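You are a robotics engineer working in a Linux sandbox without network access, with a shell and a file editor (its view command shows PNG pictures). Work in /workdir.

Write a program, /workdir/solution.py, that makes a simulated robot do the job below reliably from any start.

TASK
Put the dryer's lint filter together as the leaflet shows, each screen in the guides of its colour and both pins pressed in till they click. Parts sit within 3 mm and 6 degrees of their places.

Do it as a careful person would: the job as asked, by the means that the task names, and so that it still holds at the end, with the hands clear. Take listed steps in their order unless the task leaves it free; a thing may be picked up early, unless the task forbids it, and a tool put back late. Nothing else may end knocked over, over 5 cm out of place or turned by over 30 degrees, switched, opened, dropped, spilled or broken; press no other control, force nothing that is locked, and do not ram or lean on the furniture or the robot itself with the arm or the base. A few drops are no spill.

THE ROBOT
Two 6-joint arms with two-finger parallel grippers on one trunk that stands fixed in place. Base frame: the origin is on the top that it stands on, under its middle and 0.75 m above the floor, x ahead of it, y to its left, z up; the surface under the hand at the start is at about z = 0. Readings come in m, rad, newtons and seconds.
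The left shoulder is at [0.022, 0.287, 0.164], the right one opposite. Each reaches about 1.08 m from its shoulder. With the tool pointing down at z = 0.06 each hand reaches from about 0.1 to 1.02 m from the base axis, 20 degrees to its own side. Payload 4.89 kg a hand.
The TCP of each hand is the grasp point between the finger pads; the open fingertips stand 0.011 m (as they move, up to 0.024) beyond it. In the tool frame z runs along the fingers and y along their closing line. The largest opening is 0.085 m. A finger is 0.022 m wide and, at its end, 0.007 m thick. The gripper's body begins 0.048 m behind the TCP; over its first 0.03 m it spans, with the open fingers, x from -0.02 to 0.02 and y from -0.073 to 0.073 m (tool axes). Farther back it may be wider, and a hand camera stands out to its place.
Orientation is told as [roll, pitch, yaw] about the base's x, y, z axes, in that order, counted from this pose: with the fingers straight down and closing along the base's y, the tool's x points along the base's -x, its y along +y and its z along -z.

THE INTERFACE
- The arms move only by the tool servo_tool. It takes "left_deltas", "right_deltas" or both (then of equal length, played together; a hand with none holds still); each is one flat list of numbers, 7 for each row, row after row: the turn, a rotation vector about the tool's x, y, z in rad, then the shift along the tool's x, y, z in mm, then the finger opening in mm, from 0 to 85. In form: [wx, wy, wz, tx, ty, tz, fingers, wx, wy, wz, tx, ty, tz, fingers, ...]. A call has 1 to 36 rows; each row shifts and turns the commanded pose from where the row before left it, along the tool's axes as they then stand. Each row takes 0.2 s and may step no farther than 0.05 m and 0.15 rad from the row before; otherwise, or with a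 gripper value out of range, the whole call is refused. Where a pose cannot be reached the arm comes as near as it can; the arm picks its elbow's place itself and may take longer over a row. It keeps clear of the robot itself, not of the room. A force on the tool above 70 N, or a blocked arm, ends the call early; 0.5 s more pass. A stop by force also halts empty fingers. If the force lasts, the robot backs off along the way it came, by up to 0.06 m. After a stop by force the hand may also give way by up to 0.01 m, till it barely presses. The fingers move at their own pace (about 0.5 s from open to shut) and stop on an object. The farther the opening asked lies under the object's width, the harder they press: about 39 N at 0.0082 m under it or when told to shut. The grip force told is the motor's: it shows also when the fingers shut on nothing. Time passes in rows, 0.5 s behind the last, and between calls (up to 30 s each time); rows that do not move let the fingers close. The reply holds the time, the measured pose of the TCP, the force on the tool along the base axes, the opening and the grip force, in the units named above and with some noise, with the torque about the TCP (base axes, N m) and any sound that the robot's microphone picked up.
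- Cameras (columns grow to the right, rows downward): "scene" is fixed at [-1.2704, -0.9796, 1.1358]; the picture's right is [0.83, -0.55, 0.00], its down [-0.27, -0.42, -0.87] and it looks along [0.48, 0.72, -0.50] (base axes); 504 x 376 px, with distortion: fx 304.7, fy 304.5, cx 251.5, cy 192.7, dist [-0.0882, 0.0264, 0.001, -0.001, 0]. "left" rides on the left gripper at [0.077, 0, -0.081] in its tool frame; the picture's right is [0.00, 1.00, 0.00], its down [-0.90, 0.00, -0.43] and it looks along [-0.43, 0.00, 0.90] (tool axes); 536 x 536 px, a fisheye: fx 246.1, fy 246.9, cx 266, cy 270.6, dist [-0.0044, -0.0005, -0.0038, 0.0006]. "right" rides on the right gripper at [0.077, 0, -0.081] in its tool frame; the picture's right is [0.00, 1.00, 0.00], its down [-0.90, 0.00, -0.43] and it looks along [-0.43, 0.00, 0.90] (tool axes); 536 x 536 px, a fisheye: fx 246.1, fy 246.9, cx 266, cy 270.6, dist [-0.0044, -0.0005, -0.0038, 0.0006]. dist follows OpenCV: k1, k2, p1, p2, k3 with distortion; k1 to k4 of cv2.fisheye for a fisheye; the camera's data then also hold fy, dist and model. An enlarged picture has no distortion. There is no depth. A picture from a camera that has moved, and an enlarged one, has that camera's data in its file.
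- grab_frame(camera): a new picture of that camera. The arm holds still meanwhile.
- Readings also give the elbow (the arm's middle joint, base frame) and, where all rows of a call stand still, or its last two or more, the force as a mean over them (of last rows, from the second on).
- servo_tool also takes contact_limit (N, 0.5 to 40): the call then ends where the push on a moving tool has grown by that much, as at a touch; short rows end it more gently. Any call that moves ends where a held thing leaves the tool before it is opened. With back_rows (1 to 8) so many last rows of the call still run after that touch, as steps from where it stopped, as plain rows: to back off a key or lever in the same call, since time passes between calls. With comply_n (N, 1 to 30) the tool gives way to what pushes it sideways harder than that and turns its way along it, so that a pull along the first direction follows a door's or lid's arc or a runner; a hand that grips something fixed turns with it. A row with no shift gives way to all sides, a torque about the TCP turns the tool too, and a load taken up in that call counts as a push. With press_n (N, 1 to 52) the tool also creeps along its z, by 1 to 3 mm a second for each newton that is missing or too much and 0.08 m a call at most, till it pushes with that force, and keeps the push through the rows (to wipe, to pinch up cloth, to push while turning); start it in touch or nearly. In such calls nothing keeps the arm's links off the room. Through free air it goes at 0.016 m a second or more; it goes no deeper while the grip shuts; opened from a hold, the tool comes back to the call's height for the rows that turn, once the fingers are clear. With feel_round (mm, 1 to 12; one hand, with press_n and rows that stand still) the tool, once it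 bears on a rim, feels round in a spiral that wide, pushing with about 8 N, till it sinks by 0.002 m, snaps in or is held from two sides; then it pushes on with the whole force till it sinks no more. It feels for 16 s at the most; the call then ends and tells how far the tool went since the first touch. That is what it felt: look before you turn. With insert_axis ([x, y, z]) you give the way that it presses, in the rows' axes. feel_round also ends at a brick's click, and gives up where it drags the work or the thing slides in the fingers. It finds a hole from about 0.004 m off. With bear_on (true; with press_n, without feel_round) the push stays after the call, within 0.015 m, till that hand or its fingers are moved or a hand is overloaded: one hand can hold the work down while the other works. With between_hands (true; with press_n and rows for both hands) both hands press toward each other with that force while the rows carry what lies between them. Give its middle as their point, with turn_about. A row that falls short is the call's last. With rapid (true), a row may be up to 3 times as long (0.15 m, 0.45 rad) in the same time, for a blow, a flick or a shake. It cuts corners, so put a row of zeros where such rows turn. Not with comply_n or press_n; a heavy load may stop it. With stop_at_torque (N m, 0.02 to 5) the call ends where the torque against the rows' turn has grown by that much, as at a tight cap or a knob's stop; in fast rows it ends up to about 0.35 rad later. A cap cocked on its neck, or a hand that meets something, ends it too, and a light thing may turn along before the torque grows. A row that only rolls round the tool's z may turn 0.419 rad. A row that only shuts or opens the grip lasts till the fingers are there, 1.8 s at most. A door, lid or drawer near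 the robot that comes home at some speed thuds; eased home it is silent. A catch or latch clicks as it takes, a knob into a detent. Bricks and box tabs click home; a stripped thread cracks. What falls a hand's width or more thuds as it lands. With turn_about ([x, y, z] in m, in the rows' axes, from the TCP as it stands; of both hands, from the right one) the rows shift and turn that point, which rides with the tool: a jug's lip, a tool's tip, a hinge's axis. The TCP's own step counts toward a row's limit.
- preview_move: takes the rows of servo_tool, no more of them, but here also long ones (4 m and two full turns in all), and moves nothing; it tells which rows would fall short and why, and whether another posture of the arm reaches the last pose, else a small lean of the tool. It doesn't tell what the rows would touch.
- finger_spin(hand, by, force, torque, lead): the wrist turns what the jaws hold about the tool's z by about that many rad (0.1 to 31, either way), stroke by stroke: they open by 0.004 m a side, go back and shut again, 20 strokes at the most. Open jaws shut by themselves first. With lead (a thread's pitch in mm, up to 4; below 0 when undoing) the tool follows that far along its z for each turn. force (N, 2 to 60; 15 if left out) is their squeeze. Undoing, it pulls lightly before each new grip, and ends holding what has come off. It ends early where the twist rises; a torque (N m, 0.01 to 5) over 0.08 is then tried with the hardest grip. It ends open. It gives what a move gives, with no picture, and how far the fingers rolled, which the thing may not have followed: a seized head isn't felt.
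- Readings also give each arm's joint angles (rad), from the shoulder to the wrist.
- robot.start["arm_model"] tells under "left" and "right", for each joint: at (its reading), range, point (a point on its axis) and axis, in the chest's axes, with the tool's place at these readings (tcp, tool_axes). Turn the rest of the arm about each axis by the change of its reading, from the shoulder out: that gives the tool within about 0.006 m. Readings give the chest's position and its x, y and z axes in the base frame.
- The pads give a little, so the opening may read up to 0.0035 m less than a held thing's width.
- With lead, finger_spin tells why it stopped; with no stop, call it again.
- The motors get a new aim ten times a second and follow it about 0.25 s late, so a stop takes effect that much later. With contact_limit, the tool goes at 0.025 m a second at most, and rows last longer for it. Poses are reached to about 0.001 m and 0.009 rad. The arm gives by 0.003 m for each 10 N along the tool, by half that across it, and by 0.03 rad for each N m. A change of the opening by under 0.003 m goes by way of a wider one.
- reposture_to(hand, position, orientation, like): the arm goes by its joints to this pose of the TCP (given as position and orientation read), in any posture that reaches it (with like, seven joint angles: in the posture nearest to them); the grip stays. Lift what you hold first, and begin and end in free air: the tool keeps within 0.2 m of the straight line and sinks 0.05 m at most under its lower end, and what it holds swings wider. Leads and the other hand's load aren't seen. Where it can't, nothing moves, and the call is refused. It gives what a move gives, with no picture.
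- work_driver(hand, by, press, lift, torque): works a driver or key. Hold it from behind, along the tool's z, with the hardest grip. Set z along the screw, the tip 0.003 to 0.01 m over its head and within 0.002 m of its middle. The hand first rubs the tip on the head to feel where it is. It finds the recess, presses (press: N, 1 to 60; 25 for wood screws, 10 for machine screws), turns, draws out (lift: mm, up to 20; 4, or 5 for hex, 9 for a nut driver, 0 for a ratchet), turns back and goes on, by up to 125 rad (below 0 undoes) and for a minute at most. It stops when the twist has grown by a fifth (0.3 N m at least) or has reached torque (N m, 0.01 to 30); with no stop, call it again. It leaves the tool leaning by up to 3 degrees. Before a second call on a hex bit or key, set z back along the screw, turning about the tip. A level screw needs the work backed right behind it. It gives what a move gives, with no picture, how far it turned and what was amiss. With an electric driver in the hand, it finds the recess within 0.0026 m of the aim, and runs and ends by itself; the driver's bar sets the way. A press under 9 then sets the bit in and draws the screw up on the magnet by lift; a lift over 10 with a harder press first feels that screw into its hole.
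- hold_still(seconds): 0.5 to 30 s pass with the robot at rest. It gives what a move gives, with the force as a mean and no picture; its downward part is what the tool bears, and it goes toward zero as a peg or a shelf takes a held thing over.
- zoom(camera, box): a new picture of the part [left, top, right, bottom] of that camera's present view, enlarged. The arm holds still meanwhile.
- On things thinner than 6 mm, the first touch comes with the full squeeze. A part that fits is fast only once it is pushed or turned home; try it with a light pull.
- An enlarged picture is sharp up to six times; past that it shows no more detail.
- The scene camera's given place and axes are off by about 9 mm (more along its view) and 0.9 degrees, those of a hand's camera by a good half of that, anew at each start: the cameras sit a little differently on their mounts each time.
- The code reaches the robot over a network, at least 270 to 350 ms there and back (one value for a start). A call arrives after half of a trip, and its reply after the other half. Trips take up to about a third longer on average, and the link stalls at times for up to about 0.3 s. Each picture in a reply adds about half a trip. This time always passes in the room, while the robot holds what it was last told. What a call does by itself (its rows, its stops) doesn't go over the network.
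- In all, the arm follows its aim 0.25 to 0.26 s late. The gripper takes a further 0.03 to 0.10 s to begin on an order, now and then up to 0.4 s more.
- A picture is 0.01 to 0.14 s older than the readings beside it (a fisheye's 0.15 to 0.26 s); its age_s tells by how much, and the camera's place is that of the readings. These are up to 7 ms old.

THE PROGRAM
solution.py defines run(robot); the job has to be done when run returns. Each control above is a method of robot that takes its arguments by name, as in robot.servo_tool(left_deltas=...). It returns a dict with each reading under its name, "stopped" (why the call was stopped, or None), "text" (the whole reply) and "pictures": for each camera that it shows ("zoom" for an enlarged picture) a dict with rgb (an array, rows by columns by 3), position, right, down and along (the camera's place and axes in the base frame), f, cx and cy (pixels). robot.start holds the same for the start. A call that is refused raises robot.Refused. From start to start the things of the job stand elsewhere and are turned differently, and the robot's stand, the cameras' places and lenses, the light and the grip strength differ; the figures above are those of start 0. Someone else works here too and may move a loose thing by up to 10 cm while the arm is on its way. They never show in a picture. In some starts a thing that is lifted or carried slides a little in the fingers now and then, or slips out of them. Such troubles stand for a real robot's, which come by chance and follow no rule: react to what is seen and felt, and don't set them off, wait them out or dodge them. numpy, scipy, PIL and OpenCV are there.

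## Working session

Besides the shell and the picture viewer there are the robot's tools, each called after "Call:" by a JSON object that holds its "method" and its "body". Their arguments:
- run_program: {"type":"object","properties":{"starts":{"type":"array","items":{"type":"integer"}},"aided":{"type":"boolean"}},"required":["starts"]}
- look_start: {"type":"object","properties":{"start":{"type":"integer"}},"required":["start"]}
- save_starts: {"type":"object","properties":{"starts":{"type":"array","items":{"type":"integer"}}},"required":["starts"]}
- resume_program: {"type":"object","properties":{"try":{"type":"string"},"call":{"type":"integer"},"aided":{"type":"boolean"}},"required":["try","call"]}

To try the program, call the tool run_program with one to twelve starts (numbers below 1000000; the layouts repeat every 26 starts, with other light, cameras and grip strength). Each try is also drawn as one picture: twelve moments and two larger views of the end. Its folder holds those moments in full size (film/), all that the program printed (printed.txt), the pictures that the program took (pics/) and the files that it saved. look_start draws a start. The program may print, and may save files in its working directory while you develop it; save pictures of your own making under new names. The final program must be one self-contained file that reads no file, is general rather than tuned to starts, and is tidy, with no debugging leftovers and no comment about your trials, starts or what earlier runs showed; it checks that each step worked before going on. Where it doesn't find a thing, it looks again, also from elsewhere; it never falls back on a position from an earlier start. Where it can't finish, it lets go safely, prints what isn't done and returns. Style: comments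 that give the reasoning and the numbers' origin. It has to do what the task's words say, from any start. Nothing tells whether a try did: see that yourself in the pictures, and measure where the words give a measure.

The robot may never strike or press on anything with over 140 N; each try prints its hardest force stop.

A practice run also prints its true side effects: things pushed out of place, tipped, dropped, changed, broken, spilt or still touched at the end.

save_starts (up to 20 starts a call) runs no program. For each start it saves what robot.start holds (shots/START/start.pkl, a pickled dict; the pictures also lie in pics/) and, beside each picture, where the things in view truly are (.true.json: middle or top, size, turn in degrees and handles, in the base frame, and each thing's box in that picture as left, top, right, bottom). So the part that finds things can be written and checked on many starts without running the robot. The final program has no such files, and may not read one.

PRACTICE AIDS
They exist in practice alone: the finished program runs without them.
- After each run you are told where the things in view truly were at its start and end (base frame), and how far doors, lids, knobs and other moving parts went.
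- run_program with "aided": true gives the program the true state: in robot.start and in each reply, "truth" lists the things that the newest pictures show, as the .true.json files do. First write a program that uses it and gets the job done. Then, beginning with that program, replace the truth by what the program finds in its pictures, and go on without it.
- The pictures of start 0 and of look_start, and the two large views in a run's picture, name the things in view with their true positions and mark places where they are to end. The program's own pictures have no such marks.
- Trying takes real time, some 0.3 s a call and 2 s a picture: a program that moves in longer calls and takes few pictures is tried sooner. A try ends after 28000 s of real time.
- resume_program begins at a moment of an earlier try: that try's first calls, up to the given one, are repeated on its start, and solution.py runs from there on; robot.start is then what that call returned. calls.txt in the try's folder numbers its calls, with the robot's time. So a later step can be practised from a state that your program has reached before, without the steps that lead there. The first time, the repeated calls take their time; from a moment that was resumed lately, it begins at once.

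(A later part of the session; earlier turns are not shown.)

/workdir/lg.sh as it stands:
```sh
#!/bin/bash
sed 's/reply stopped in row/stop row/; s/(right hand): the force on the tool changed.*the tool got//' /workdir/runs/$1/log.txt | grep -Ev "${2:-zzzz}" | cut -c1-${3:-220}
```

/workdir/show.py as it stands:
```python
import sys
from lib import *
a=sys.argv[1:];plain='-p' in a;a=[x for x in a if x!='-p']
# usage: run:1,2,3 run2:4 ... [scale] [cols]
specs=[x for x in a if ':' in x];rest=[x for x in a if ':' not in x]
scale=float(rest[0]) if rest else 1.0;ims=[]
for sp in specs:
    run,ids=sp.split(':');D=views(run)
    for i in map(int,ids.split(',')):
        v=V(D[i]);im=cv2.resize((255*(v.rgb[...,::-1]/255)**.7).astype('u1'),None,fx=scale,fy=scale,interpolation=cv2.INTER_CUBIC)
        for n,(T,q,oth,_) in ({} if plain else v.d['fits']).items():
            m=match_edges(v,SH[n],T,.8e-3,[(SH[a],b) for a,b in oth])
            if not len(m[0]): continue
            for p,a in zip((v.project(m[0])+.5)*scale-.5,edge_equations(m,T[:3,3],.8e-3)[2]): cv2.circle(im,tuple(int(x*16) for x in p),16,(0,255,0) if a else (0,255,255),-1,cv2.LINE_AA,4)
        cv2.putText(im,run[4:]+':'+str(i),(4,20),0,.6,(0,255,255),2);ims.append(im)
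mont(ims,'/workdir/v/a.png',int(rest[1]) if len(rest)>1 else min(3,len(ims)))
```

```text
truly, at the end (base frame, m): filter housing middle [0.225, -0.03, 0.026], turned -14.0 degrees; orange mesh screen middle [0.167, -0.015, 0.038], turned -14.0 degrees; purple mesh screen middle [0.283, -0.044, 0.038], turned -14.0 degrees; filter foam block middle [0.197, -0.023, 0.037], turned -14.0 degrees; seal frame middle [0.225, -0.029, 0.043], turned -14.0 degrees; filter cover middle [0.225, -0.03, 0.07], turned 166.0 degrees; locking pin middle [0.328, -0.055, 0.048], turned 121.0 degrees; locking pin middle [0.122, -0.005, 0.048], turned -166.0 degrees; lint filter leaflet middle [0.56, -0.032, 0.133], turned -90.0 degrees; lint filter fittings board middle [0.309, -0.292, 0.01], turned -87.0 degrees; lint filter parts board middle [0.31, 0.202, 0.017], turned -90.0 degrees; top white drawer unit drawer middle [0.169, -0.22, -0.111], slid to 0.0 (shut 0.0, open 0.475)
truly, parts that move: small spray bottle trigger turns from 0 (shut) to 20 (open) degrees: -0 at the start, -0 to -0 on the way, -0 at the end; trolley castor turns from 0 (shut) to 360 (open) degrees: 0 at the start, 0 to 0 on the way, 0 at the end; top white drawer unit drawer slides from 0 (shut) to 475 (open) mm: 0 at the start, 0 to 0 on the way, 0 at the end; second white drawer unit drawer slides from 0 (shut) to 475 (open) mm: 0 at the start, 0 to 0 on the way, 0 at the end; trolley wheel turns from 0 (shut) to 360 (open) degrees: 0 at the start, 0 to 0 on the way, 0 at the end; trolley castor turns from 0 (shut) to 360 (open) degrees: 0 at the start, 0 to 0 on the way, 0 at the end; trolley wheel turns from 0 (shut) to 360 (open) degrees: 0 at the start, 0 to 0 on the way, 0 at the end; trolley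 castor turns from 0 (shut) to 360 (open) degrees: 0 at the start, 0 to 0 on the way, 0 at the end
the filter is together

start 1044: the program ran to its end; ended at 676 s after 500 calls; force stops 0; side effects: none; picture: runs/033_start1044/film.png
truly, at the start (base frame, m): filter housing middle [0.272, -0.004, 0.026], turned -7.0 degrees; orange mesh screen middle [0.365, 0.198, 0.039], turned -90.0 degrees; green mesh screen middle [0.365, 0.308, 0.039], turned -90.0 degrees; purple mesh screen middle [0.365, 0.253, 0.039], turned -90.0 degrees; filter foam block middle [0.319, 0.148, 0.03], turned 82.0 degrees; filter foam block middle [0.05, 0.15, 0.03], turned 156.0 degrees; seal frame middle [0.249, -0.253, 0.023], turned -89.0 degrees; filter cover middle [0.379, -0.251, 0.032], turned -89.0 degrees; locking pin middle [0.21, 0.153, 0.02], turned -156.0 degrees; locking pin middle [0.398, 0.121, 0.02], turned -172.0 degrees; lint filter parts board middle [0.31, 0.253, 0.017], turned -90.0 degrees; lint filter leaflet middle [0.56, 0.018, 0.133], turned -90.0 degrees; trolley castor middle [0.307, 0.433, 0.028], turned to 0.0 degrees (shut 0.0, open 360.0); trolley wheel middle [0.302, 0.433, 0.015], turned to 0.0 degrees (shut 0.0, open 360.0); cream trolley middle [0.488, 0.525, 0.382], turned -90.0 degrees; lint filter fittings board middle [0.313, -0.252, 0.01], turned -89.0 degrees
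truly, at the end (base frame, m): filter housing middle [0.273, -0.002, 0.026], turned -8.0 degrees; orange mesh screen middle [0.214, 0.006, 0.038], turned 173.0 degrees; green mesh screen middle [0.273, -0.003, 0.038], turned -7.0 degrees; purple mesh screen middle [0.333, -0.009, 0.038], turned 173.0 degrees; filter foam block middle [0.243, 0.002, 0.037], turned 172.0 degrees; filter foam block middle [0.303, -0.005, 0.037], turned -8.0 degrees; seal frame middle [0.272, -0.001, 0.043], turned -8.0 degrees; filter cover middle [0.272, -0.001, 0.07], turned 172.0 degrees; locking pin middle [0.168, 0.012, 0.048], turned -56.0 degrees; locking pin middle [0.378, -0.016, 0.048], turned -105.0 degrees; lint filter leaflet middle [0.56, 0.018, 0.133], turned -90.0 degrees; lint filter fittings board middle [0.313, -0.252, 0.01], turned -89.0 degrees; lint filter parts board middle [0.31, 0.253, 0.017], turned -90.0 degrees; top white drawer unit drawer middle [0.169, -0.17, -0.111], slid to 0.0 (shut 0.0, open 0.475)
truly, parts that move: trolley castor turns from 0 (shut) to 360 (open) degrees: 0 at the start, 0 to 0 on the way, 0 at the end; trolley wheel turns from 0 (shut) to 360 (open) degrees: 0 at the start, 0 to 0 on the way, 0 at the end; top white drawer unit drawer slides from 0 (shut) to 475 (open) mm: 0 at the start, 0 to 0 on the way, 0 at the end; second white drawer unit drawer slides from 0 (shut) to 475 (open) mm: 0 at the start, 0 to 0 on the way, 0 at the end; right white cupboard door turns from 0 (shut) to 108 (open) degrees: 0 at the start, 0 to 0 on the way, 0 at the end; trolley castor turns from 0 (shut) to 360 (open) degrees: 0 at the start, 0 to 0 on the way, 0 at the end; trolley wheel turns from 0 (shut) to 360 (open) degrees: 0 at the start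, 0 to 0 on the way, 0 at the end; trolley castor turns from 0 (shut) to 360 (open) degrees: 0 at the start, 0 to 0 on the way, 0 at the end
the filter is together

start 1045: the program ran to its end; ended at 705 s after 522 calls; force stops 0; side effects: none; picture: runs/033_start1045/film.png
truly, at the start (base frame, m): filter housing middle [0.22, 0.013, 0.026], turned 49.0 degrees; orange mesh screen middle [0.378, 0.199, 0.039], turned -91.0 degrees; green mesh screen middle [0.38, 0.309, 0.039], turned -91.0 degrees; purple mesh screen middle [0.379, 0.254, 0.039], turned -91.0 degrees; filter foam block middle [0.265, 0.321, 0.038], turned -91.0 degrees; filter foam block middle [0.025, 0.188, 0.03], turned -2.0 degrees; seal frame middle [0.251, -0.273, 0.023], turned -89.0 degrees; filter cover middle [0.381, -0.272, 0.032], turned -89.0 degrees; locking pin middle [0.362, 0.344, 0.02], turned -159.0 degrees; locking pin middle [0.223, 0.273, 0.03], turned -39.0 degrees; lint filter leaflet middle [0.563, 0.011, 0.133], turned -88.0 degrees; cream trolley middle [0.488, 0.525, 0.382], turned -90.0 degrees; trolley castor middle [0.307, 0.433, 0.028], turned to 0.0 degrees (shut 0.0, open 360.0); lint filter parts board middle [0.324, 0.255, 0.017], turned -91.0 degrees; trolley wheel middle [0.302, 0.433, 0.015], turned to 0.0 degrees (shut 0.0, open 360.0); toy panda middle [0.69, 0.285, 0.05], turned -90.0 degrees
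truly, at the end (base frame, m): filter housing middle [0.221, 0.014, 0.026], turned 50.0 degrees; orange mesh screen middle [0.182, -0.031, 0.038], turned 50.0 degrees; green mesh screen middle [0.22, 0.015, 0.038], turned 50.0 degrees; purple mesh screen middle [0.26, 0.06, 0.038], turned 50.0 degrees; filter foam block middle [0.24, 0.038, 0.037], turned -130.0 degrees; filter foam block middle [0.202, -0.008, 0.037], turned 50.0 degrees; seal frame middle [0.221, 0.013, 0.043], turned 50.0 degrees; filter cover middle [0.222, 0.014, 0.07], turned -130.0 degrees; locking pin middle [0.289, 0.095, 0.048], turned 168.0 degrees; locking pin middle [0.152, -0.067, 0.048], turned -121.0 degrees; lint filter parts board middle [0.324, 0.255, 0.017], turned -91.0 degrees; lint filter leaflet middle [0.563, 0.011, 0.133], turned -88.0 degrees; trolley castor middle [0.307, 0.433, 0.028], turned to 0.0 degrees (shut 0.0, open 360.0); trolley wheel middle [0.302, 0.433, 0.015], turned to 0.0 degrees (shut 0.0, open 360.0); lint filter fittings board middle [0.315, -0.273, 0.01], turned -89.0 degrees; top white drawer unit drawer middle [0.169, -0.17, -0.111], slid to 0.0 (shut 0.0, open 0.475)
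truly, parts that move: trolley castor turns from 0 (shut) to 360 (open) degrees: 0 at the start, 0 to 0 on the way, 0 at the end; trolley wheel turns from 0 (shut) to 360 (open) degrees: 0 at the start, 0 to 0 on the way, 0 at the end; top white drawer unit drawer slides from 0 (shut) to 475 (open) mm: 0 at the start, 0 to 0 on the way, 0 at the end; second white drawer unit drawer slides from 0 (shut) to 475 (open) mm: 0 at the start, 0 to 0 on the way, 0 at the end; right white cupboard door turns from 0 (shut) to 108 (open) degrees: 0 at the start, 0 to 0 on the way, 0 at the end; trolley wheel turns from 0 (shut) to 360 (open) degrees: 0 at the start, 0 to 0 on the way, 0 at the end; trolley wheel turns from 0 (shut) to 360 (open) degrees: 0 at the start, 0 to 0 on the way, 0 at the end; trolley wheel turns from 0 (shut) to 360 (open) degrees: 0 at the start, 0 to 0 on the way, 0 at the end
the filter is together

start 1046: the program ran to its end; ended at 944 s after 613 calls; force stops 0; side effects: none; picture: runs/033_start1046/film.png
truly, at the start (base frame, m): filter housing middle [0.29, 0.018, 0.026], turned -90.0 degrees; orange mesh screen middle [0.365, 0.198, 0.039], turned -90.0 degrees; green mesh screen middle [0.365, 0.308, 0.039], turned -90.0 degrees; purple mesh screen middle [0.365, 0.253, 0.039], turned -90.0 degrees; filter foam block middle [0.284, 0.335, 0.038], turned -21.0 degrees; filter foam block middle [0.161, 0.175, 0.016], turned 34.0 degrees; seal frame middle [0.261, -0.254, 0.023], turned -90.0 degrees; filter cover middle [0.391, -0.254, 0.032], turned -90.0 degrees; locking pin middle [0.326, 0.17, 0.028], turned -77.0 degrees; locking pin middle [0.205, -0.071, 0.02], turned 72.0 degrees; lint filter leaflet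 middle [0.56, 0.018, 0.133], turned -90.0 degrees; lint filter parts board middle [0.31, 0.253, 0.017], turned -90.0 degrees; trolley castor middle [0.307, 0.433, 0.028], turned to 0.0 degrees (shut 0.0, open 360.0); cream trolley middle [0.488, 0.525, 0.382], turned -90.0 degrees; trolley wheel middle [0.302, 0.433, 0.015], turned to 0.0 degrees (shut 0.0, open 360.0); lint filter fittings board middle [0.325, -0.254, 0.01], turned -90.0 degrees
truly, at the end (base frame, m): filter housing middle [0.29, 0.019, 0.026], turned -90.0 degrees; orange mesh screen middle [0.289, 0.079, 0.038], turned 90.0 degrees; green mesh screen middle [0.289, 0.02, 0.038], turned 90.0 degrees; purple mesh screen middle [0.29, -0.04, 0.038], turned -90.0 degrees; filter foam block middle [0.29, -0.012, 0.037], turned -90.0 degrees; filter foam block middle [0.289, 0.049, 0.037], turned 90.0 degrees; seal frame middle [0.29, 0.02, 0.043], turned 90.0 degrees; filter cover middle [0.29, 0.02, 0.07], turned 90.0 degrees; locking pin middle [0.289, 0.125, 0.048], turned 36.0 degrees; locking pin middle [0.29, -0.087, 0.048], turned -154.0 degrees; lint filter fittings board middle [0.325, -0.254, 0.01], turned -90.0 degrees; lint filter leaflet middle [0.56, 0.018, 0.133], turned -90.0 degrees; top white drawer unit drawer middle [0.169, -0.17, -0.111], slid to 0.0 (shut 0.0, open 0.475); lint filter parts board middle [0.31, 0.253, 0.017], turned -90.0 degrees
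truly, parts that move: trolley castor turns from 0 (shut) to 360 (open) degrees: 0 at the start, 0 to 0 on the way, 0 at the end; trolley wheel turns from 0 (shut) to 360 (open) degrees: 0 at the start, 0 to 0 on the way, 0 at the end; top white drawer unit drawer slides from 0 (shut) to 475 (open) mm: 0 at the start, 0 to 0 on the way, 0 at the end; trolley wheel turns from 0 (shut) to 360 (open) degrees: 0 at the start, 0 to 0 on the way, 0 at the end; trolley wheel turns from 0 (shut) to 360 (open) degrees: 0 at the start, 0 to 0 on the way, 0 at the end; right white cupboard door turns from 0 (shut) to 108 (open) degrees: 0 at the start, 0 to 0 on the way, 0 at the end; second white drawer unit drawer slides from 0 (shut) to 475 (open) mm: 0 at the start, 0 to 0 on the way, 0 at the end; trolley castor turns from 0 (shut) to 360 (open) degrees: 0 at the start, 0 to 0 on the way, 0 at the end
the fingers missed the pin; looking again
the pin isn't where it was; looking again
the filter is together

start 1047: the program ran to its end; ended at 1009 s after 736 calls; force stops 0; side effects: none; picture: runs/033_start1047/film.png
truly, at the start (base frame, m): filter housing middle [0.22, -0.055, 0.026], turned 161.0 degrees; orange mesh screen middle [0.365, 0.148, 0.039], turned -90.0 degrees; green mesh screen middle [0.365, 0.258, 0.039], turned -90.0 degrees; purple mesh screen middle [0.365, 0.203, 0.039], turned -90.0 degrees; filter foam block middle [0.169, 0.292, 0.034], turned 57.0 degrees; filter foam block middle [0.202, 0.194, 0.038], turned 38.0 degrees; seal frame middle [0.261, -0.304, 0.023], turned -90.0 degrees; filter cover middle [0.391, -0.304, 0.032], turned -90.0 degrees; locking pin middle [0.446, 0.239, 0.02], turned -82.0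 degrees; locking pin middle [0.185, 0.105, 0.02], turned 154.0 degrees; small spray bottle trigger middle [0.57, 0.769, 0.18], turned to -0.0 degrees (shut 0.0, open 20.0); small spray bottle middle [0.58, 0.74, 0.112], turned -70.0 degrees; cream trolley middle [0.488, 0.475, 0.382], turned -90.0 degrees; lint filter leaflet middle [0.56, -0.032, 0.133], turned -90.0 degrees; lint roller middle [0.34, 0.67, 0.026], turned -6.0 degrees; iron plug middle [0.738, 0.84, 0.18], turned -90.0 degrees
truly, at the end (base frame, m): filter housing middle [0.218, -0.053, 0.026], turned 160.0 degrees; orange mesh screen middle [0.275, -0.073, 0.038], turned -20.0 degrees; purple mesh screen middle [0.162, -0.032, 0.038], turned -20.0 degrees; filter foam block middle [0.191, -0.042, 0.037], turned -20.0 degrees; seal frame middle [0.217, -0.053, 0.043], turned -20.0 degrees; filter cover middle [0.218, -0.052, 0.07], turned 160.0 degrees; locking pin middle [0.118, -0.017, 0.048], turned 43.0 degrees; locking pin middle [0.318, -0.089, 0.048], turned 168.0 degrees; lint filter leaflet middle [0.56, -0.032, 0.133], turned -90.0 degrees; lint filter fittings board middle [0.325, -0.304, 0.01], turned -90.0 degrees; lint filter parts board middle [0.311, 0.204, 0.017], turned -90.0 degrees; top white drawer unit drawer middle [0.169, -0.22, -0.111], slid to 0.0 (shut 0.0, open 0.475)
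truly, parts that move: small spray bottle trigger turns from 0 (shut) to 20 (open) degrees: -0 at the start, -0 to -0 on the way, -0 at the end; top white drawer unit drawer slides from 0 (shut) to 475 (open) mm: 0 at the start, 0 to 0 on the way, 0 at the end; second white drawer unit drawer slides from 0 (shut) to 475 (open) mm: 0 at the start, 0 to 0 on the way, 0 at the end; trolley castor turns from 0 (shut) to 360 (open) degrees: 0 at the start, 0 to 0 on the way, 0 at the end; trolley wheel turns from 0 (shut) to 360 (open) degrees: 0 at the start, 0 to 0 on the way, 0 at the end; trolley castor turns from 0 (shut) to 360 (open) degrees: 0 at the start, 0 to 0 on the way, 0 at the end; trolley castor turns from 0 (shut) to 360 (open) degrees: 0 at the start, 0 to 0 on the way, 0 at the end; trolley wheel turns from 0 (shut) to 360 (open) degrees: 0 at the start, 0 to 0 on the way, 0 at the end
the foam block isn't where it was; looking again
the fingers missed the pin; looking again
the pin isn't where it was; looking again
the pin was laid down for a better grasp; looking again
the filter is together

start 1048: the program ran to its end; ended at 1407 s after 866 calls; force stops 0; side effects: none; picture: runs/033_start1048/film.png
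truly, at the start (base frame, m): filter housing middle [0.183, 0.017, 0.026], turned 115.0 degrees; orange mesh screen middle [0.361, 0.216, 0.039], turned -94.0 degrees; green mesh screen middle [0.368, 0.326, 0.039], turned -94.0 degrees; purple mesh screen middle [0.364, 0.271, 0.039], turned -94.0 degrees; filter foam block middle [0.388, 0.132, 0.03], turned 111.0 degrees; filter foam block middle [0.206, 0.226, 0.038], turned -83.0 degrees; seal frame middle [0.258, -0.271, 0.023], turned -89.0 degrees; filter cover middle [0.388, -0.269, 0.032], turned -89.0 degrees; locking pin middle [0.401, -0.006, 0.02], turned -95.0 degrees; locking pin middle [0.14, 0.283, 0.02], turned 14.0 degrees; lint filter parts board middle [0.309, 0.275, 0.017], turned -94.0 degrees; lint filter leaflet middle [0.56, 0.018, 0.133], turned -90.0 degrees; cream trolley middle [0.488, 0.525, 0.382], turned -90.0 degrees; trolley castor middle [0.307, 0.433, 0.028], turned to 0.0 degrees (shut 0.0, open 360.0); trolley wheel middle [0.302, 0.433, 0.015], turned to 0.0 degrees (shut 0.0, open 360.0); lint filter fittings board middle [0.322, -0.27, 0.01], turned -89.0 degrees
truly, at the end (base frame, m): filter housing middle [0.188, 0.017, 0.026], turned 115.0 degrees; orange mesh screen middle [0.213, -0.037, 0.038], turned 115.0 degrees; green mesh screen middle [0.187, 0.017, 0.038], turned -65.0 degrees; purple mesh screen middle [0.162, 0.072, 0.038], turned 115.0 degrees; filter foam block middle [0.176, 0.044, 0.037], turned -65.0 degrees; filter foam block middle [0.201, -0.011, 0.037], turned -65.0 degrees; seal frame middle [0.187, 0.018, 0.043], turned 115.0 degrees; filter cover middle [0.188, 0.017, 0.07], turned 115.0 degrees; locking pin middle [0.233, -0.079, 0.048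], turned 53.0 degrees; locking pin middle [0.142, 0.113, 0.048], turned 69.0 degrees; lint filter parts board middle [0.309, 0.275, 0.017], turned -94.0 degrees; trolley castor middle [0.307, 0.433, 0.028], turned to 0.0 degrees (shut 0.0, open 360.0); trolley wheel middle [0.302, 0.433, 0.015], turned to 0.0 degrees (shut 0.0, open 360.0); top white drawer unit drawer middle [0.169, -0.17, -0.111], slid to 0.0 (shut 0.0, open 0.475); lint filter leaflet middle [0.56, 0.018, 0.133], turned -90.0 degrees
truly, parts that move: trolley castor turns from 0 (shut) to 360 (open) degrees: 0 at the start, 0 to 0 on the way, 0 at the end; trolley wheel turns from 0 (shut) to 360 (open) degrees: 0 at the start, 0 to 0 on the way, 0 at the end; top white drawer unit drawer slides from 0 (shut) to 475 (open) mm: 0 at the start, 0 to 0 on the way, 0 at the end; second white drawer unit drawer slides from 0 (shut) to 475 (open) mm: 0 at the start, 0 to 0 on the way, 0 at the end; trolley castor turns from 0 (shut) to 360 (open) degrees: 0 at the start, 0 to 0 on the way, 0 at the end; trolley wheel turns from 0 (shut) to 360 (open) degrees: 0 at the start, 0 to 0 on the way, 0 at the end; trolley castor turns from 0 (shut) to 360 (open) degrees: 0 at the start, 0 to 0 on the way, 0 at the end; trolley wheel turns from 0 (shut) to 360 (open) degrees: 0 at the start, 0 to 0 on the way, 0 at the end
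no way to take the seal frame; looking again
the seal frame slipped out of the fingers; looking again
the seal frame doesn't sit in its place; looking again
no way to take the seal frame; looking again
the seal frame wasn't found; looking again
the pin isn't where it was; looking again
the filter is together

start 1049: the program ran to its end; ended at 625 s after 447 calls; force stops 0; side effects: none; picture: runs/033_start1049/film.png
truly, at the start (base frame, m): filter housing middle [0.226, -0.045, 0.026], turned -50.0 degrees; orange mesh screen middle [0.365, 0.148, 0.039], turned -90.0 degrees; green mesh screen middle [0.365, 0.258, 0.039], turned -90.0 degrees; purple mesh screen middle [0.365, 0.203, 0.039], turned -90.0 degrees; filter foam block middle [0.271, 0.245, 0.038], turned -118.0 degrees; filter foam block middle [0.05, 0.183, 0.03], turned -43.0 degrees; seal frame middle [0.248, -0.315, 0.023], turned -94.0 degrees; filter cover middle [0.378, -0.323, 0.032], turned -94.0 degrees; locking pin middle [0.444, 0.208, 0.02], turned -27.0 degrees; locking pin middle [0.167, 0.289, 0.02], turned -30.0 degrees; small spray bottle trigger middle [0.57, 0.769, 0.18], turned to -0.0 degrees (shut 0.0, open 20.0); small spray bottle middle [0.58, 0.74, 0.112], turned -70.0 degrees; cream trolley middle [0.488, 0.475, 0.382], turned -90.0 degrees; lint filter leaflet middle [0.56, -0.032, 0.133], turned -90.0 degrees; lint roller middle [0.34, 0.67, 0.026], turned -6.0 degrees; iron plug middle [0.738, 0.84, 0.18], turned -90.0 degrees
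truly, at the end (base frame, m): filter housing middle [0.226, -0.044, 0.026], turned -50.0 degrees; orange mesh screen middle [0.188, 0.002, 0.038], turned -50.0 degrees; purple mesh screen middle [0.264, -0.09, 0.038], turned -50.0 degrees; filter foam block middle [0.245, -0.068, 0.037], turned -50.0 degrees; seal frame middle [0.226, -0.043, 0.043], turned -50.0 degrees; filter cover middle [0.226, -0.044, 0.07], turned -50.0 degrees; locking pin middle [0.158, 0.038, 0.048], turned 59.0 degrees; locking pin middle [0.294, -0.126, 0.048], turned -5.0 degrees; lint filter fittings board middle [0.312, -0.319, 0.01], turned -94.0 degrees; lint filter leaflet middle [0.56, -0.032, 0.133], turned -90.0 degrees; top white drawer unit drawer middle [0.169, -0.22, -0.111], slid to 0.0 (shut 0.0, open 0.475); lint filter parts board middle [0.31, 0.203, 0.017], turned -90.0 degrees
truly, parts that move: small spray bottle trigger turns from 0 (shut) to 20 (open) degrees: -0 at the start, -0 to -0 on the way, -0 at the end; top white drawer unit drawer slides from 0 (shut) to 475 (open) mm: 0 at the start, 0 to 0 on the way, 0 at the end; second white drawer unit drawer slides from 0 (shut) to 475 (open) mm: 0 at the start, 0 to 0 on the way, 0 at the end; trolley castor turns from 0 (shut) to 360 (open) degrees: 0 at the start, 0 to 0 on the way, 0 at the end; trolley wheel turns from 0 (shut) to 360 (open) degrees: 0 at the start, 0 to 0 on the way, 0 at the end; right white cupboard door turns from 0 (shut) to 108 (open) degrees: 0 at the start, 0 to 0 on the way, 0 at the end; trolley castor turns from 0 (shut) to 360 (open) degrees: 0 at the start, 0 to 0 on the way, 0 at the end; trolley wheel turns from 0 (shut) to 360 (open) degrees: 0 at the start, 0 to 0 on the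 way, 0 at the end
the filter is together

start 1050: the program ran to its end; ended at 758 s after 498 calls; force stops 0; side effects: none; picture: runs/033_start1050/film.png
truly, at the start (base frame, m): filter housing middle [0.264, 0.001, 0.026], turned 38.0 degrees; orange mesh screen middle [0.38, 0.179, 0.039], turned -88.0 degrees; green mesh screen middle [0.376, 0.289, 0.039], turned -88.0 degrees; purple mesh screen middle [0.378, 0.234, 0.039], turned -88.0 degrees; filter foam block middle [0.12, 0.155, 0.03], turned 82.0 degrees; filter foam block middle [0.148, 0.228, 0.03], turned 125.0 degrees; seal frame middle [0.261, -0.254, 0.023], turned -90.0 degrees; filter cover middle [0.391, -0.254, 0.032], turned -90.0 degrees; locking pin middle [0.436, 0.031, 0.02], turned 102.0 degrees; locking pin middle [0.467, 0.258, 0.02], turned 51.0 degrees; lint filter parts board middle [0.323, 0.232, 0.017], turned -88.0 degrees; lint filter leaflet middle [0.56, 0.018, 0.133], turned -90.0 degrees; trolley castor middle [0.307, 0.433, 0.028], turned to 0.0 degrees (shut 0.0, open 360.0); trolley wheel middle [0.302, 0.433, 0.015], turned to 0.0 degrees (shut 0.0, open 360.0); cream trolley middle [0.488, 0.525, 0.382], turned -90.0 degrees; lint filter fittings board middle [0.325, -0.254, 0.01], turned -90.0 degrees
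truly, at the end (base frame, m): filter housing middle [0.264, 0.0, 0.026], turned 37.0 degrees; orange mesh screen middle [0.217, -0.036, 0.038], turned 37.0 degrees; green mesh screen middle [0.265, 0.0, 0.038], turned 37.0 degrees; purple mesh screen middle [0.312, 0.037, 0.038], turned -142.0 degrees; filter foam block middle [0.24, -0.019, 0.037], turned -143.0 degrees; filter foam block middle [0.289, 0.019, 0.037], turned 37.0 degrees; seal frame middle [0.263, 0.0, 0.043], turned 37.0 degrees; filter cover middle [0.264, 0.001, 0.07], turned -143.0 degrees; locking pin middle [0.18, -0.064, 0.048], turned 36.0 degrees; locking pin middle [0.349, 0.065, 0.048], turned -18.0 degrees; lint filter leaflet middle [0.56, 0.018, 0.133], turned -90.0 degrees; lint filter parts board middle [0.323, 0.232, 0.017], turned -88.0 degrees; lint filter fittings board middle [0.325, -0.254, 0.01], turned -90.0 degrees; trolley castor middle [0.307, 0.433, 0.028], turned to 0.0 degrees (shut 0.0, open 360.0); top white drawer unit drawer middle [0.169, -0.17, -0.111], slid to 0.0 (shut 0.0, open 0.475); trolley wheel middle [0.302, 0.433, 0.015], turned to 0.0 degrees (shut 0.0, open 360.0)
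truly, parts that move: trolley castor turns from 0 (shut) to 360 (open) degrees: 0 at the start, 0 to 0 on the way, 0 at the end; trolley wheel turns from 0 (shut) to 360 (open) degrees: 0 at the start, 0 to 0 on the way, 0 at the end; top white drawer unit drawer slides from 0 (shut) to 475 (open) mm: 0 at the start, 0 to 0 on the way, 0 at the end; trolley castor turns from 0 (shut) to 360 (open) degrees: 0 at the start, 0 to 0 on the way, 0 at the end; trolley castor turns from 0 (shut) to 360 (open) degrees: 0 at the start, 0 to 0 on the way, 0 at the end; trolley wheel turns from 0 (shut) to 360 (open) degrees: 0 at the start, 0 to 0 on the way, 0 at the end; trolley wheel turns from 0 (shut) to 360 (open) degrees: 0 at the start, 0 to 0 on the way, 0 at the end
the filter is together

start 1051: the program ran to its end; ended at 675 s after 473 calls; force stops 0; side effects: none; picture: runs/033_start1051/film.png
truly, at the start (base frame, m): filter housing middle [0.282, 0.011, 0.026], turned -92.0 degrees; orange mesh screen middle [0.373, 0.209, 0.039], turned -97.0 degrees; green mesh screen middle [0.387, 0.318, 0.039], turned -97.0 degrees; purple mesh screen middle [0.38, 0.263, 0.039], turned -97.0 degrees; filter foam block middle [0.383, 0.132, 0.03], turned -16.0 degrees; filter foam block middle [0.276, 0.243, 0.038], turned 34.0 degrees; seal frame middle [0.261, -0.254, 0.023], turned -90.0 degrees; filter cover middle [0.391, -0.254, 0.032], turned -90.0 degrees; locking pin middle [0.185, -0.009, 0.02], turned 164.0 degrees; locking pin middle [0.149, 0.285, 0.02], turned -108.0 degrees; lint filter parts board middle [0.325, 0.27, 0.017], turned -97.0 degrees; cream trolley middle [0.488, 0.525, 0.382], turned -90.0 degrees; lint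 filter leaflet middle [0.56, 0.018, 0.133], turned -90.0 degrees; trolley castor middle [0.307, 0.433, 0.028], turned to 0.0 degrees (shut 0.0, open 360.0); trolley wheel middle [0.302, 0.433, 0.015], turned to 0.0 degrees (shut 0.0, open 360.0); lint filter fittings board middle [0.325, -0.254, 0.01], turned -90.0 degrees
truly, at the end (base frame, m): filter housing middle [0.282, 0.009, 0.026], turned -92.0 degrees; orange mesh screen middle [0.284, 0.069, 0.038], turned -92.0 degrees; green mesh screen middle [0.281, 0.009, 0.038], turned 88.0 degrees; purple mesh screen middle [0.28, -0.051, 0.038], turned -92.0 degrees; filter foam block middle [0.282, 0.038, 0.037], turned 88.0 degrees; filter foam block middle [0.281, -0.022, 0.037], turned -92.0 degrees; seal frame middle [0.282, 0.008, 0.043], turned 88.0 degrees; filter cover middle [0.282, 0.009, 0.07], turned 88.0 degrees; locking pin middle [0.285, 0.115, 0.048], turned -121.0 degrees; locking pin middle [0.278, -0.097, 0.048], turned 3.0 degrees; lint filter fittings board middle [0.325, -0.254, 0.01], turned -90.0 degrees; lint filter leaflet middle [0.56, 0.018, 0.133], turned -90.0 degrees; top white drawer unit drawer middle [0.169, -0.17, -0.111], slid to 0.0 (shut 0.0, open 0.475); lint filter parts board middle [0.325, 0.27, 0.017], turned -97.0 degrees
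truly, parts that move: trolley castor turns from 0 (shut) to 360 (open) degrees: 0 at the start, 0 to 0 on the way, 0 at the end; trolley wheel turns from 0 (shut) to 360 (open) degrees: 0 at the start, 0 to 0 on the way, 0 at the end; top white drawer unit drawer slides from 0 (shut) to 475 (open) mm: 0 at the start, 0 to 0 on the way, 0 at the end; second white drawer unit drawer slides from 0 (shut) to 475 (open) mm: 0 at the start, 0 to 0 on the way, 0 at the end; trolley castor turns from 0 (shut) to 360 (open) degrees: 0 at the start, 0 to 0 on the way, 0 at the end; trolley wheel turns from 0 (shut) to 360 (open) degrees: 0 at the start, 0 to 0 on the way, 0 at the end; trolley castor turns from 0 (shut) to 360 (open) degrees: 0 at the start, 0 to 0 on the way, 0 at the end; trolley wheel turns from 0 (shut) to 360 (open) degrees: 0 at the start, 0 to 0 on the way, 0 at the end
the filter is together
```

```bash
cd /workdir && cp -r src src_033; grep -l leant runs/033*/log.txt; tail -n 8 map_foam.txt | cut -c1-120; F() { sed 's/reply stopped in row/stop row/; s/(right hand): the force on the tool changed.*the tool got//' | cut -c1-190; }; for r in 033_start1046 033_start1047 031_start7 033_start1040; do echo == $r; grep -Ev 'board|follow|truth|preview' runs/$r/log.txt | grep -B5 -A7 "fingers missed" | F; done
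```

```text
(50, 20, False, '<524 387 12|97 -90 0>') [31.7  7.6] True
fail 0 of 150 stages [  0 107  43] t 150.35767483711243
== 033_start1046
562.4 v63 c370 seated cover [0.40 -0.82 0.19 3.05 7.70 -1.48] 0.938 (0.938 0.657 0.717 0.699 0.828 0.953)
562.4 v63 c379 plan 1.04 (0.021 <203.9 -71.4 49.2|-180.0 0.0 0.2> None)
575.4 v65 c385 inspect pin <204.4 -71.2 20.7|3.5 0.7 108.7> 0.826 0.848
575.4 v65 c394 plan 0.974 (0.021 <204.4 -71.2 50.1|180.0 0.0 -11.4> None)
596.5 v65 c400 gripped 0.0121 [-0.30 -0.27 -0.29 4.31 1.18 1.78]
598.4 v65 c401 PRINT the fingers missed the pin; looking again
602.0 v65 c414 plan 1.19 (0.021 <204.4 -71.2 50.1|180.0 -0.0 -146.4> None)
619.2 v67 c420 inspect pin None 0 False
619.2 v67 c420 PRINT the pin isn't where it was; looking again
635.1 v70 c430 survey pin ((<122.4 -17.9 10.5|161.6 89.2 128.1> 0.977) (<324.5 169.8 27.7|0.5 0.8 54.6> 0.964))
635.1 v70 c430 survey pin ((<324.4 169.9 27.7|-0.7 0.4 -69.1> 0.958))
635.1 v70 c437 plan 0.851 (0.021 <324.4 169.9 57.1|-180.0 -0.0 140.9> None)
652.3 v72 c443 inspect pin <325.7 170.3 28.7|-0.2 0.4 -82.4> 0.906 0.891
== 033_start1047
598.0 v76 c425 seated cover [-0.16 -0.70 -0.15 24 -7.47 -3.02] 0.896 (0.84 0.849 0.672 0.89 0.846 0.896)
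598.0 v76 c432 plan 0.855 (0.021 <183.8 105.4 49.7|180.0 0.0 -116.1> None)
608.8 v78 c438 inspect pin <185.1 105.1 20.1|-0.1 0.3 -130.1> 0.907 0.886
608.8 v78 c445 plan 0.84 (0.021 <185.1 105.1 49.5|180.0 0.0 -115.1> None)
627.9 v78 c451 gripped 0.0115 [-0.02 -1.12 1.16 -0.85 -1.81 3.47]
629.5 v78 c452 PRINT the fingers missed the pin; looking again
633.0 v78 c463 plan 0.917 (0.021 <185.1 105.1 49.5|180.0 0.0 -145.1> None)
644.4 v80 c469 inspect pin None 0 False
644.4 v80 c469 PRINT the pin isn't where it was; looking again
660.0 v83 c479 survey pin ((<234.6 62.2 18.1|-179.3 1.1 60.8> 0.996) (<445.3 238.8 18.0|1.0 3.2 -123.3> 0.981))
660.0 v83 c479 survey pin ((<445.3 238.8 17.8|2.4 0.3 -53.0> 0.954))
660.0 v83 c522 plan 11.8 (0.021 <220.8 75.5 21.8|180.0 -60.0 -44.2> <130.0 166.9 10.5|150.0 -90.0 0.0>)
698.5 v85 c528 inspect pin <235.4 62.9 18.1|173.4 -0.3 60.9> 0.983 1
== 031_start7
514.7 v69 c396 seated cover [-0.57 -0.13 0.11 18 -4.91 -2.57] 0.902 (0.902 0.608 0.735 0.861 0.874 0.878)
514.7 v69 c405 plan 0.867 (0.021 <184.2 104.0 49.0|-180.0 0.0 -120.7> None)
526.3 v71 c411 inspect pin <185.2 104.5 19.8|-0.1 0.0 93.6> 0.881 0.851
526.3 v71 c418 plan 0.849 (0.021 <185.2 104.5 49.3|-180.0 0.0 -116.4> None)
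544.8 v71 c424 gripped 0.0121 [-0.32 -0.65 0.15 -0.43 -5.37 -0.83]
546.2 v71 c425 PRINT the fingers missed the pin; looking again
549.8 v71 c436 plan 0.916 (0.021 <185.2 104.5 49.3|-180.0 0.0 -146.4> None)
560.8 v73 c442 inspect pin None 0 False
560.8 v73 c442 PRINT the pin isn't where it was; looking again
575.0 v76 c452 survey pin ((<444.9 236.5 19.2|-2.4 0.8 -177.9> 0.975))
575.0 v76 c452 survey pin ()
592.4 v79 c461 survey pin ((<134.5 147.9 19.7|178.4 -0.8 -134.7> 0.975))
592.4 v79 c499 plan 11.7 (0.021 <151.1 138.4 23.5|-180.0 -60.0 150.3> <388.1 -306.3 18.5|-90.0 -90.0 0.0>)
== 033_start1040
550.3 v68 c385 seated cover [0.47 -0.12 0.25 13 -16 3.43] 0.925 (0.925 0.656 0.881 0.86 0.764 0.895)
550.3 v68 c392 plan 0.839 (0.021 <379.1 35.2 49.8|-180.0 0.0 -145.3> None)
560.7 v70 c398 inspect pin <380.2 35.1 20.5|2.4 -2.7 -24.0> 0.899 0.891
560.7 v70 c405 plan 0.842 (0.021 <380.2 35.1 50.0|-180.0 0.0 -144.0> None)
579.8 v70 c411 gripped 0.0117 [0.86 -0.01 0.33 -8.07 -5.90 4.17]
581.2 v70 c412 PRINT the fingers missed the pin; looking again
584.7 v70 c423 plan 0.916 (0.021 <380.2 35.1 50.0|-180.0 0.0 -114.0> None)
595.7 v72 c429 inspect pin <381.2 62.2 12.2|146.6 -86.2 119.9> 0.965 0.984
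595.7 v72 c437 plan 7.59 (0.021 <382.5 84.3 27.0|-180.0 -48.1 -93.6> None)
609.3 v74 c443 inspect pin <381.3 63.3 12.2|-3.5 -87.2 -88.9> 0.9 1
609.3 v74 c452 plan 6.49 (0.021 <382.2 83.8 29.3|-180.0 -42.2 -92.4> None)
630.5 v74 c458 gripped 0.0211 [0.22 0.00 -0.20 1.22 -0.05 -0.45]
641.2 v75 c463 hold [0.97 0.02 -1.27 -0.36 23 0.52] (0.745 0.745 0.745 0.745) 0.0211 
```

```bash
cd /workdir && ./lg.sh 033_start1048 'board|follow|truth|preview|survey (pin|cover)' 170 | awk '/seated purple/{f=1} f{print} /seated cover/{exit}'; grep "survey seal" runs/033_start1048/log.txt | head -1
```

```text
408.6 v52 c272 seated purple screen [0.82 -0.45 -0.35 -7.74 -1.58 -0.73] 0.878 (0.878 0.824 0.725 0.582 0.5 0.436 0.689 0.663)
408.6 v52 c272 plan inf None
408.6 v52 c272 plan inf None
408.6 v52 c272 PRINT no way to take the seal frame; looking again
427.6 v55 c282 survey seal frame ((<256.4 -270.5 22.0|0.6 -1.9 89.9> 0.599))
427.6 v55 c287 plan 3.33 (0.007 <256.6 -181.5 42.7|180.0 -0.0 179.9> None)
448.3 v57 c293 inspect seal frame <257.5 -271.0 21.9|-0.1 -0.1 90.0> 0.58 0.858
448.3 v57 c297 plan 3.3 (0.007 <257.5 -182.0 42.6|180.0 0.0 180.0> None)
461.8 v57 c303 gripped 0.0078 [0.52 0.15 0.72 -2.00 3.00 0.29]
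464.5 v57 c304   stop row 5 (right hand): the held thing left the tool; the commanded pose is now the measured one <257.8 -181.3 72.8|180.0 -0.1 180.0> [0.00 0.50 0.30] [
468.5 v57 c307 PRINT the seal frame slipped out of the fingers; looking again
484.5 v60 c318 survey seal frame ()
525.9 v63 c327 survey seal frame ((<254.9 -268.5 20.3|-1.6 0.6 88.8> 0.702) (<254.9 -268.3 20.7|-1.5 0.6 88.8> 0.693))
525.9 v63 c332 plan 3.27 (0.007 <256.7 -179.5 41.0|-180.0 0.0 178.8> None)
550.0 v65 c338 inspect seal frame <256.2 -268.5 22.5|-0.0 -0.3 88.9> 0.602 0.858
550.0 v65 c342 plan 3 (0.007 <257.9 -179.5 43.2|180.0 0.0 178.9> None)
564.2 v65 c348 gripped 0.0077 [0.40 -0.21 0.60 2.06 2.96 -4.15]
574.5 v66 c353 hold [3.26 0.40 -1.17 -2.19 0.01 24] (0.882 0.608) 0.0077 
578.2 v68 c356 hold [-0.18 0.01 0.14 -1.12 1.15 0.45] (0.845 0.608) 0.0077 
589.0 v69 c362   stop row 4  <223.2 -62.2 76.8|175.8 0.0 26.0> [0.10 -0.20 -0.30] [0.06 0.08 0.03]
589.0 v69 c362 lowered 13.9 0.014 [0.00 0.00] [-0.90 -0.31 0.08 3.98 1.52 -0.56]
597.0 v71 c370 seated seal frame [0.31 2.43 2.12 5.67 1.27 -4.94] 0.773 (0.773 0.692 0.491 0.209 0.204 0.463 0.686 0.561 0.177)
616.5 v73 c380 seated seal frame [0.37 1.90 1.59 12 4.59 -5.27] 0.779 (0.779 0.702 0.506 0.198 0.202 0.481 0.676 0.563 0.455)
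635.8 v75 c390 seated seal frame [0.21 2.55 1.91 4.35 0.97 -5.95] 0.776 (0.776 0.707 0.494 0.203 0.198 0.478 0.705 0.566 0.384)
654.9 v77 c400 seated seal frame [0.28 2.31 1.76 5.27 0.48 -5.87] 0.769 (0.769 0.685 0.509 0.201 0.2 0.487 0.671 0.546 0.215)
654.9 v77 c400 PRINT the seal frame doesn't sit in its place; looking again
657.6 v77 c401 plan inf None
657.6 v77 c401 plan inf None
657.6 v77 c401 PRINT no way to take the seal frame; looking again
674.8 v80 c411 survey seal frame ()
716.1 v83 c420 survey seal frame ()
749.7 v86 c429 survey seal frame ()
749.7 v86 c429 PRINT the seal frame wasn't found; looking again
785.5 v89 c439 survey seal frame ()
826.9 v92 c448 survey seal frame ()
859.0 v95 c457 survey seal frame ((<193.2 18.4 30.1|6.5 4.8 114.0> 0.608))
875.1 v97 c461 seated seal frame [-0.14 0.95 -5.95 -52 -26 -0.99] 0.793 (0.77 0.793 0.642 0.414 0.298 0.699 0.791 0.673 0.381)
886.5 v97 c465   stop row 6  <254.3 -62.4 67.3|179.9 0.2 115.0> [0.00 0.00 1.10] [0.00 -0.01 -0.02]
894.1 v99 c471 seated seal frame [-0.25 -0.88 0.07 -1.54 -4.88 -0.82] 0.835 (0.835 0.702 0.41 0.292 0.32 0.27 0.601 0.72 0.661)
894.1 v99 c474 plan 0.17 (0.014 <384.4 -269.2 65.0|180.0 -0.0 -90.1> None)
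903.9 v101 c480 inspect cover <386.7 -268.3 7.3|-0.2 0.0 90.2> 0.849 0.96
903.9 v101 c483 plan 0.00115 (0.014 <386.7 -268.3 62.9|-180.0 -0.0 -89.8> None)
916.8 v101 c489 gripped 0.0139 [0.60 -1.62 -1.45 -2.00 -0.01 1.16]
926.3 v102 c494 hold [0.76 -0.15 -1.91 -0.31 0.33 14] (1 1) 0.0139 
932.2 v104 c499 hold [0.78 -0.26 -1.70 1.77 0.47 14] (0.993 0.993) 0.0139 
939.2 v104 c503   stop row 4  <185.7 19.5 105.7|179.5 0.2 116.1> [-0.50 0.00 -0.80] [0.00 -0.01 0.03]
939.2 v104 c503 lowered 7.19 0 [0.00 0.00] [1.18 0.17 -7.19 1.79 8.89 -2.78]
942.2 v105 c507 hold [0.84 -0.24 -2.03 2.02 1.99 15] (0.993 0.986) 0.0139 
948.1 v107 c512 hold [0.86 -0.35 -1.82 3.83 0.88 15] (1 1) 0.0139 
955.1 v107 c516   stop row 4  <187.4 19.2 105.5|179.8 0.2 115.6> [0.90 -1.30 0.00] [0.09 -0.01 0.05]
955.1 v107 c516 lowered 7.11 0 [0.00 0.00] [-0.55 0.48 -7.11 4.06 1.01 6.51]
961.8 v107 c520   stop row 3  <186.7 19.5 105.3|179.8 0.2 115.6> [1.40 0.10 -1.70] [0.05 0.00 0.00]
961.8 v107 c520 lowered 6.91 0 [0.90 0.00] [-0.24 0.99 -6.91 4.96 1.44 6.51]
968.7 v107 c524   stop row 5  <187.9 19.5 105.5|179.9 0.2 116.1> [0.40 0.00 -0.80] [0.05 -0.01 -0.02]
968.7 v107 c524 lowered 7.11 0 [-0.90 0.00] [-0.65 -0.63 -7.11 4.93 -0.77 -2.49]
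975.7 v107 c528   stop row 5  <187.4 20.7 105.3|179.8 0.1 116.2> [-0.40 -0.10 -1.60] [0.03 -0.03 0.00]
975.7 v107 c528 lowered 6.91 0 [0.00 0.90] [0.26 -0.63 -6.91 3.15 0.59 -4.49]
984.6 v107 c533 lowered 1.21 0 [0.00 -0.90] [-0.16 -0.32 -1.21 3.15 0.58 -0.49]
995.6 v108 c540 seated cover [0.24 -0.25 0.38 5.74 -19 0.91] 0.959 (0.959 0.643 0.884 0.937 0.94 0.904)
 48.4 v9 c27 survey seal frame ((<253.8 -233.4 10.9|-0.2 2.9 90.3> 0.584))
```

```bash
cd /workdir && grep -c "fingers missed the pin" runs/*/log.txt | grep -v ":0" | tr '\n' ' '; echo; grep -l "seated pin" runs/*/log.txt | wc -l; ls runs/033_start1047; sed -n 445,455p runs/033_start1047/calls.txt | cut -c1-250; python3 show.py 033_start1048:9,57,71,73,97,99
```

```text
runs/014_start21/log.txt:1 runs/019_start25/log.txt:1 runs/021_start39/log.txt:1 runs/024_start53/log.txt:1 runs/029_start253/log.txt:1 runs/031_start7/log.txt:1 runs/033_start1040/log.txt:1 runs/033_start1046/log.txt:1 runs/033_start1047/log.txt:1 
93
calls.txt
film
film.png
log.txt
path.pkl
pics
printed.txt
solution.py
views.pkl
445 615.0 s preview_move
446 615.3 s preview_move
447 617.3 s servo_tool
448 620.7 s servo_tool
449 622.6 s servo_tool
450 625.0 s servo_tool
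451 627.9 s servo_tool
452 629.5 s servo_tool
453 631.3 s servo_tool
454 633.0 s servo_tool
455 634.8 s preview_move
```

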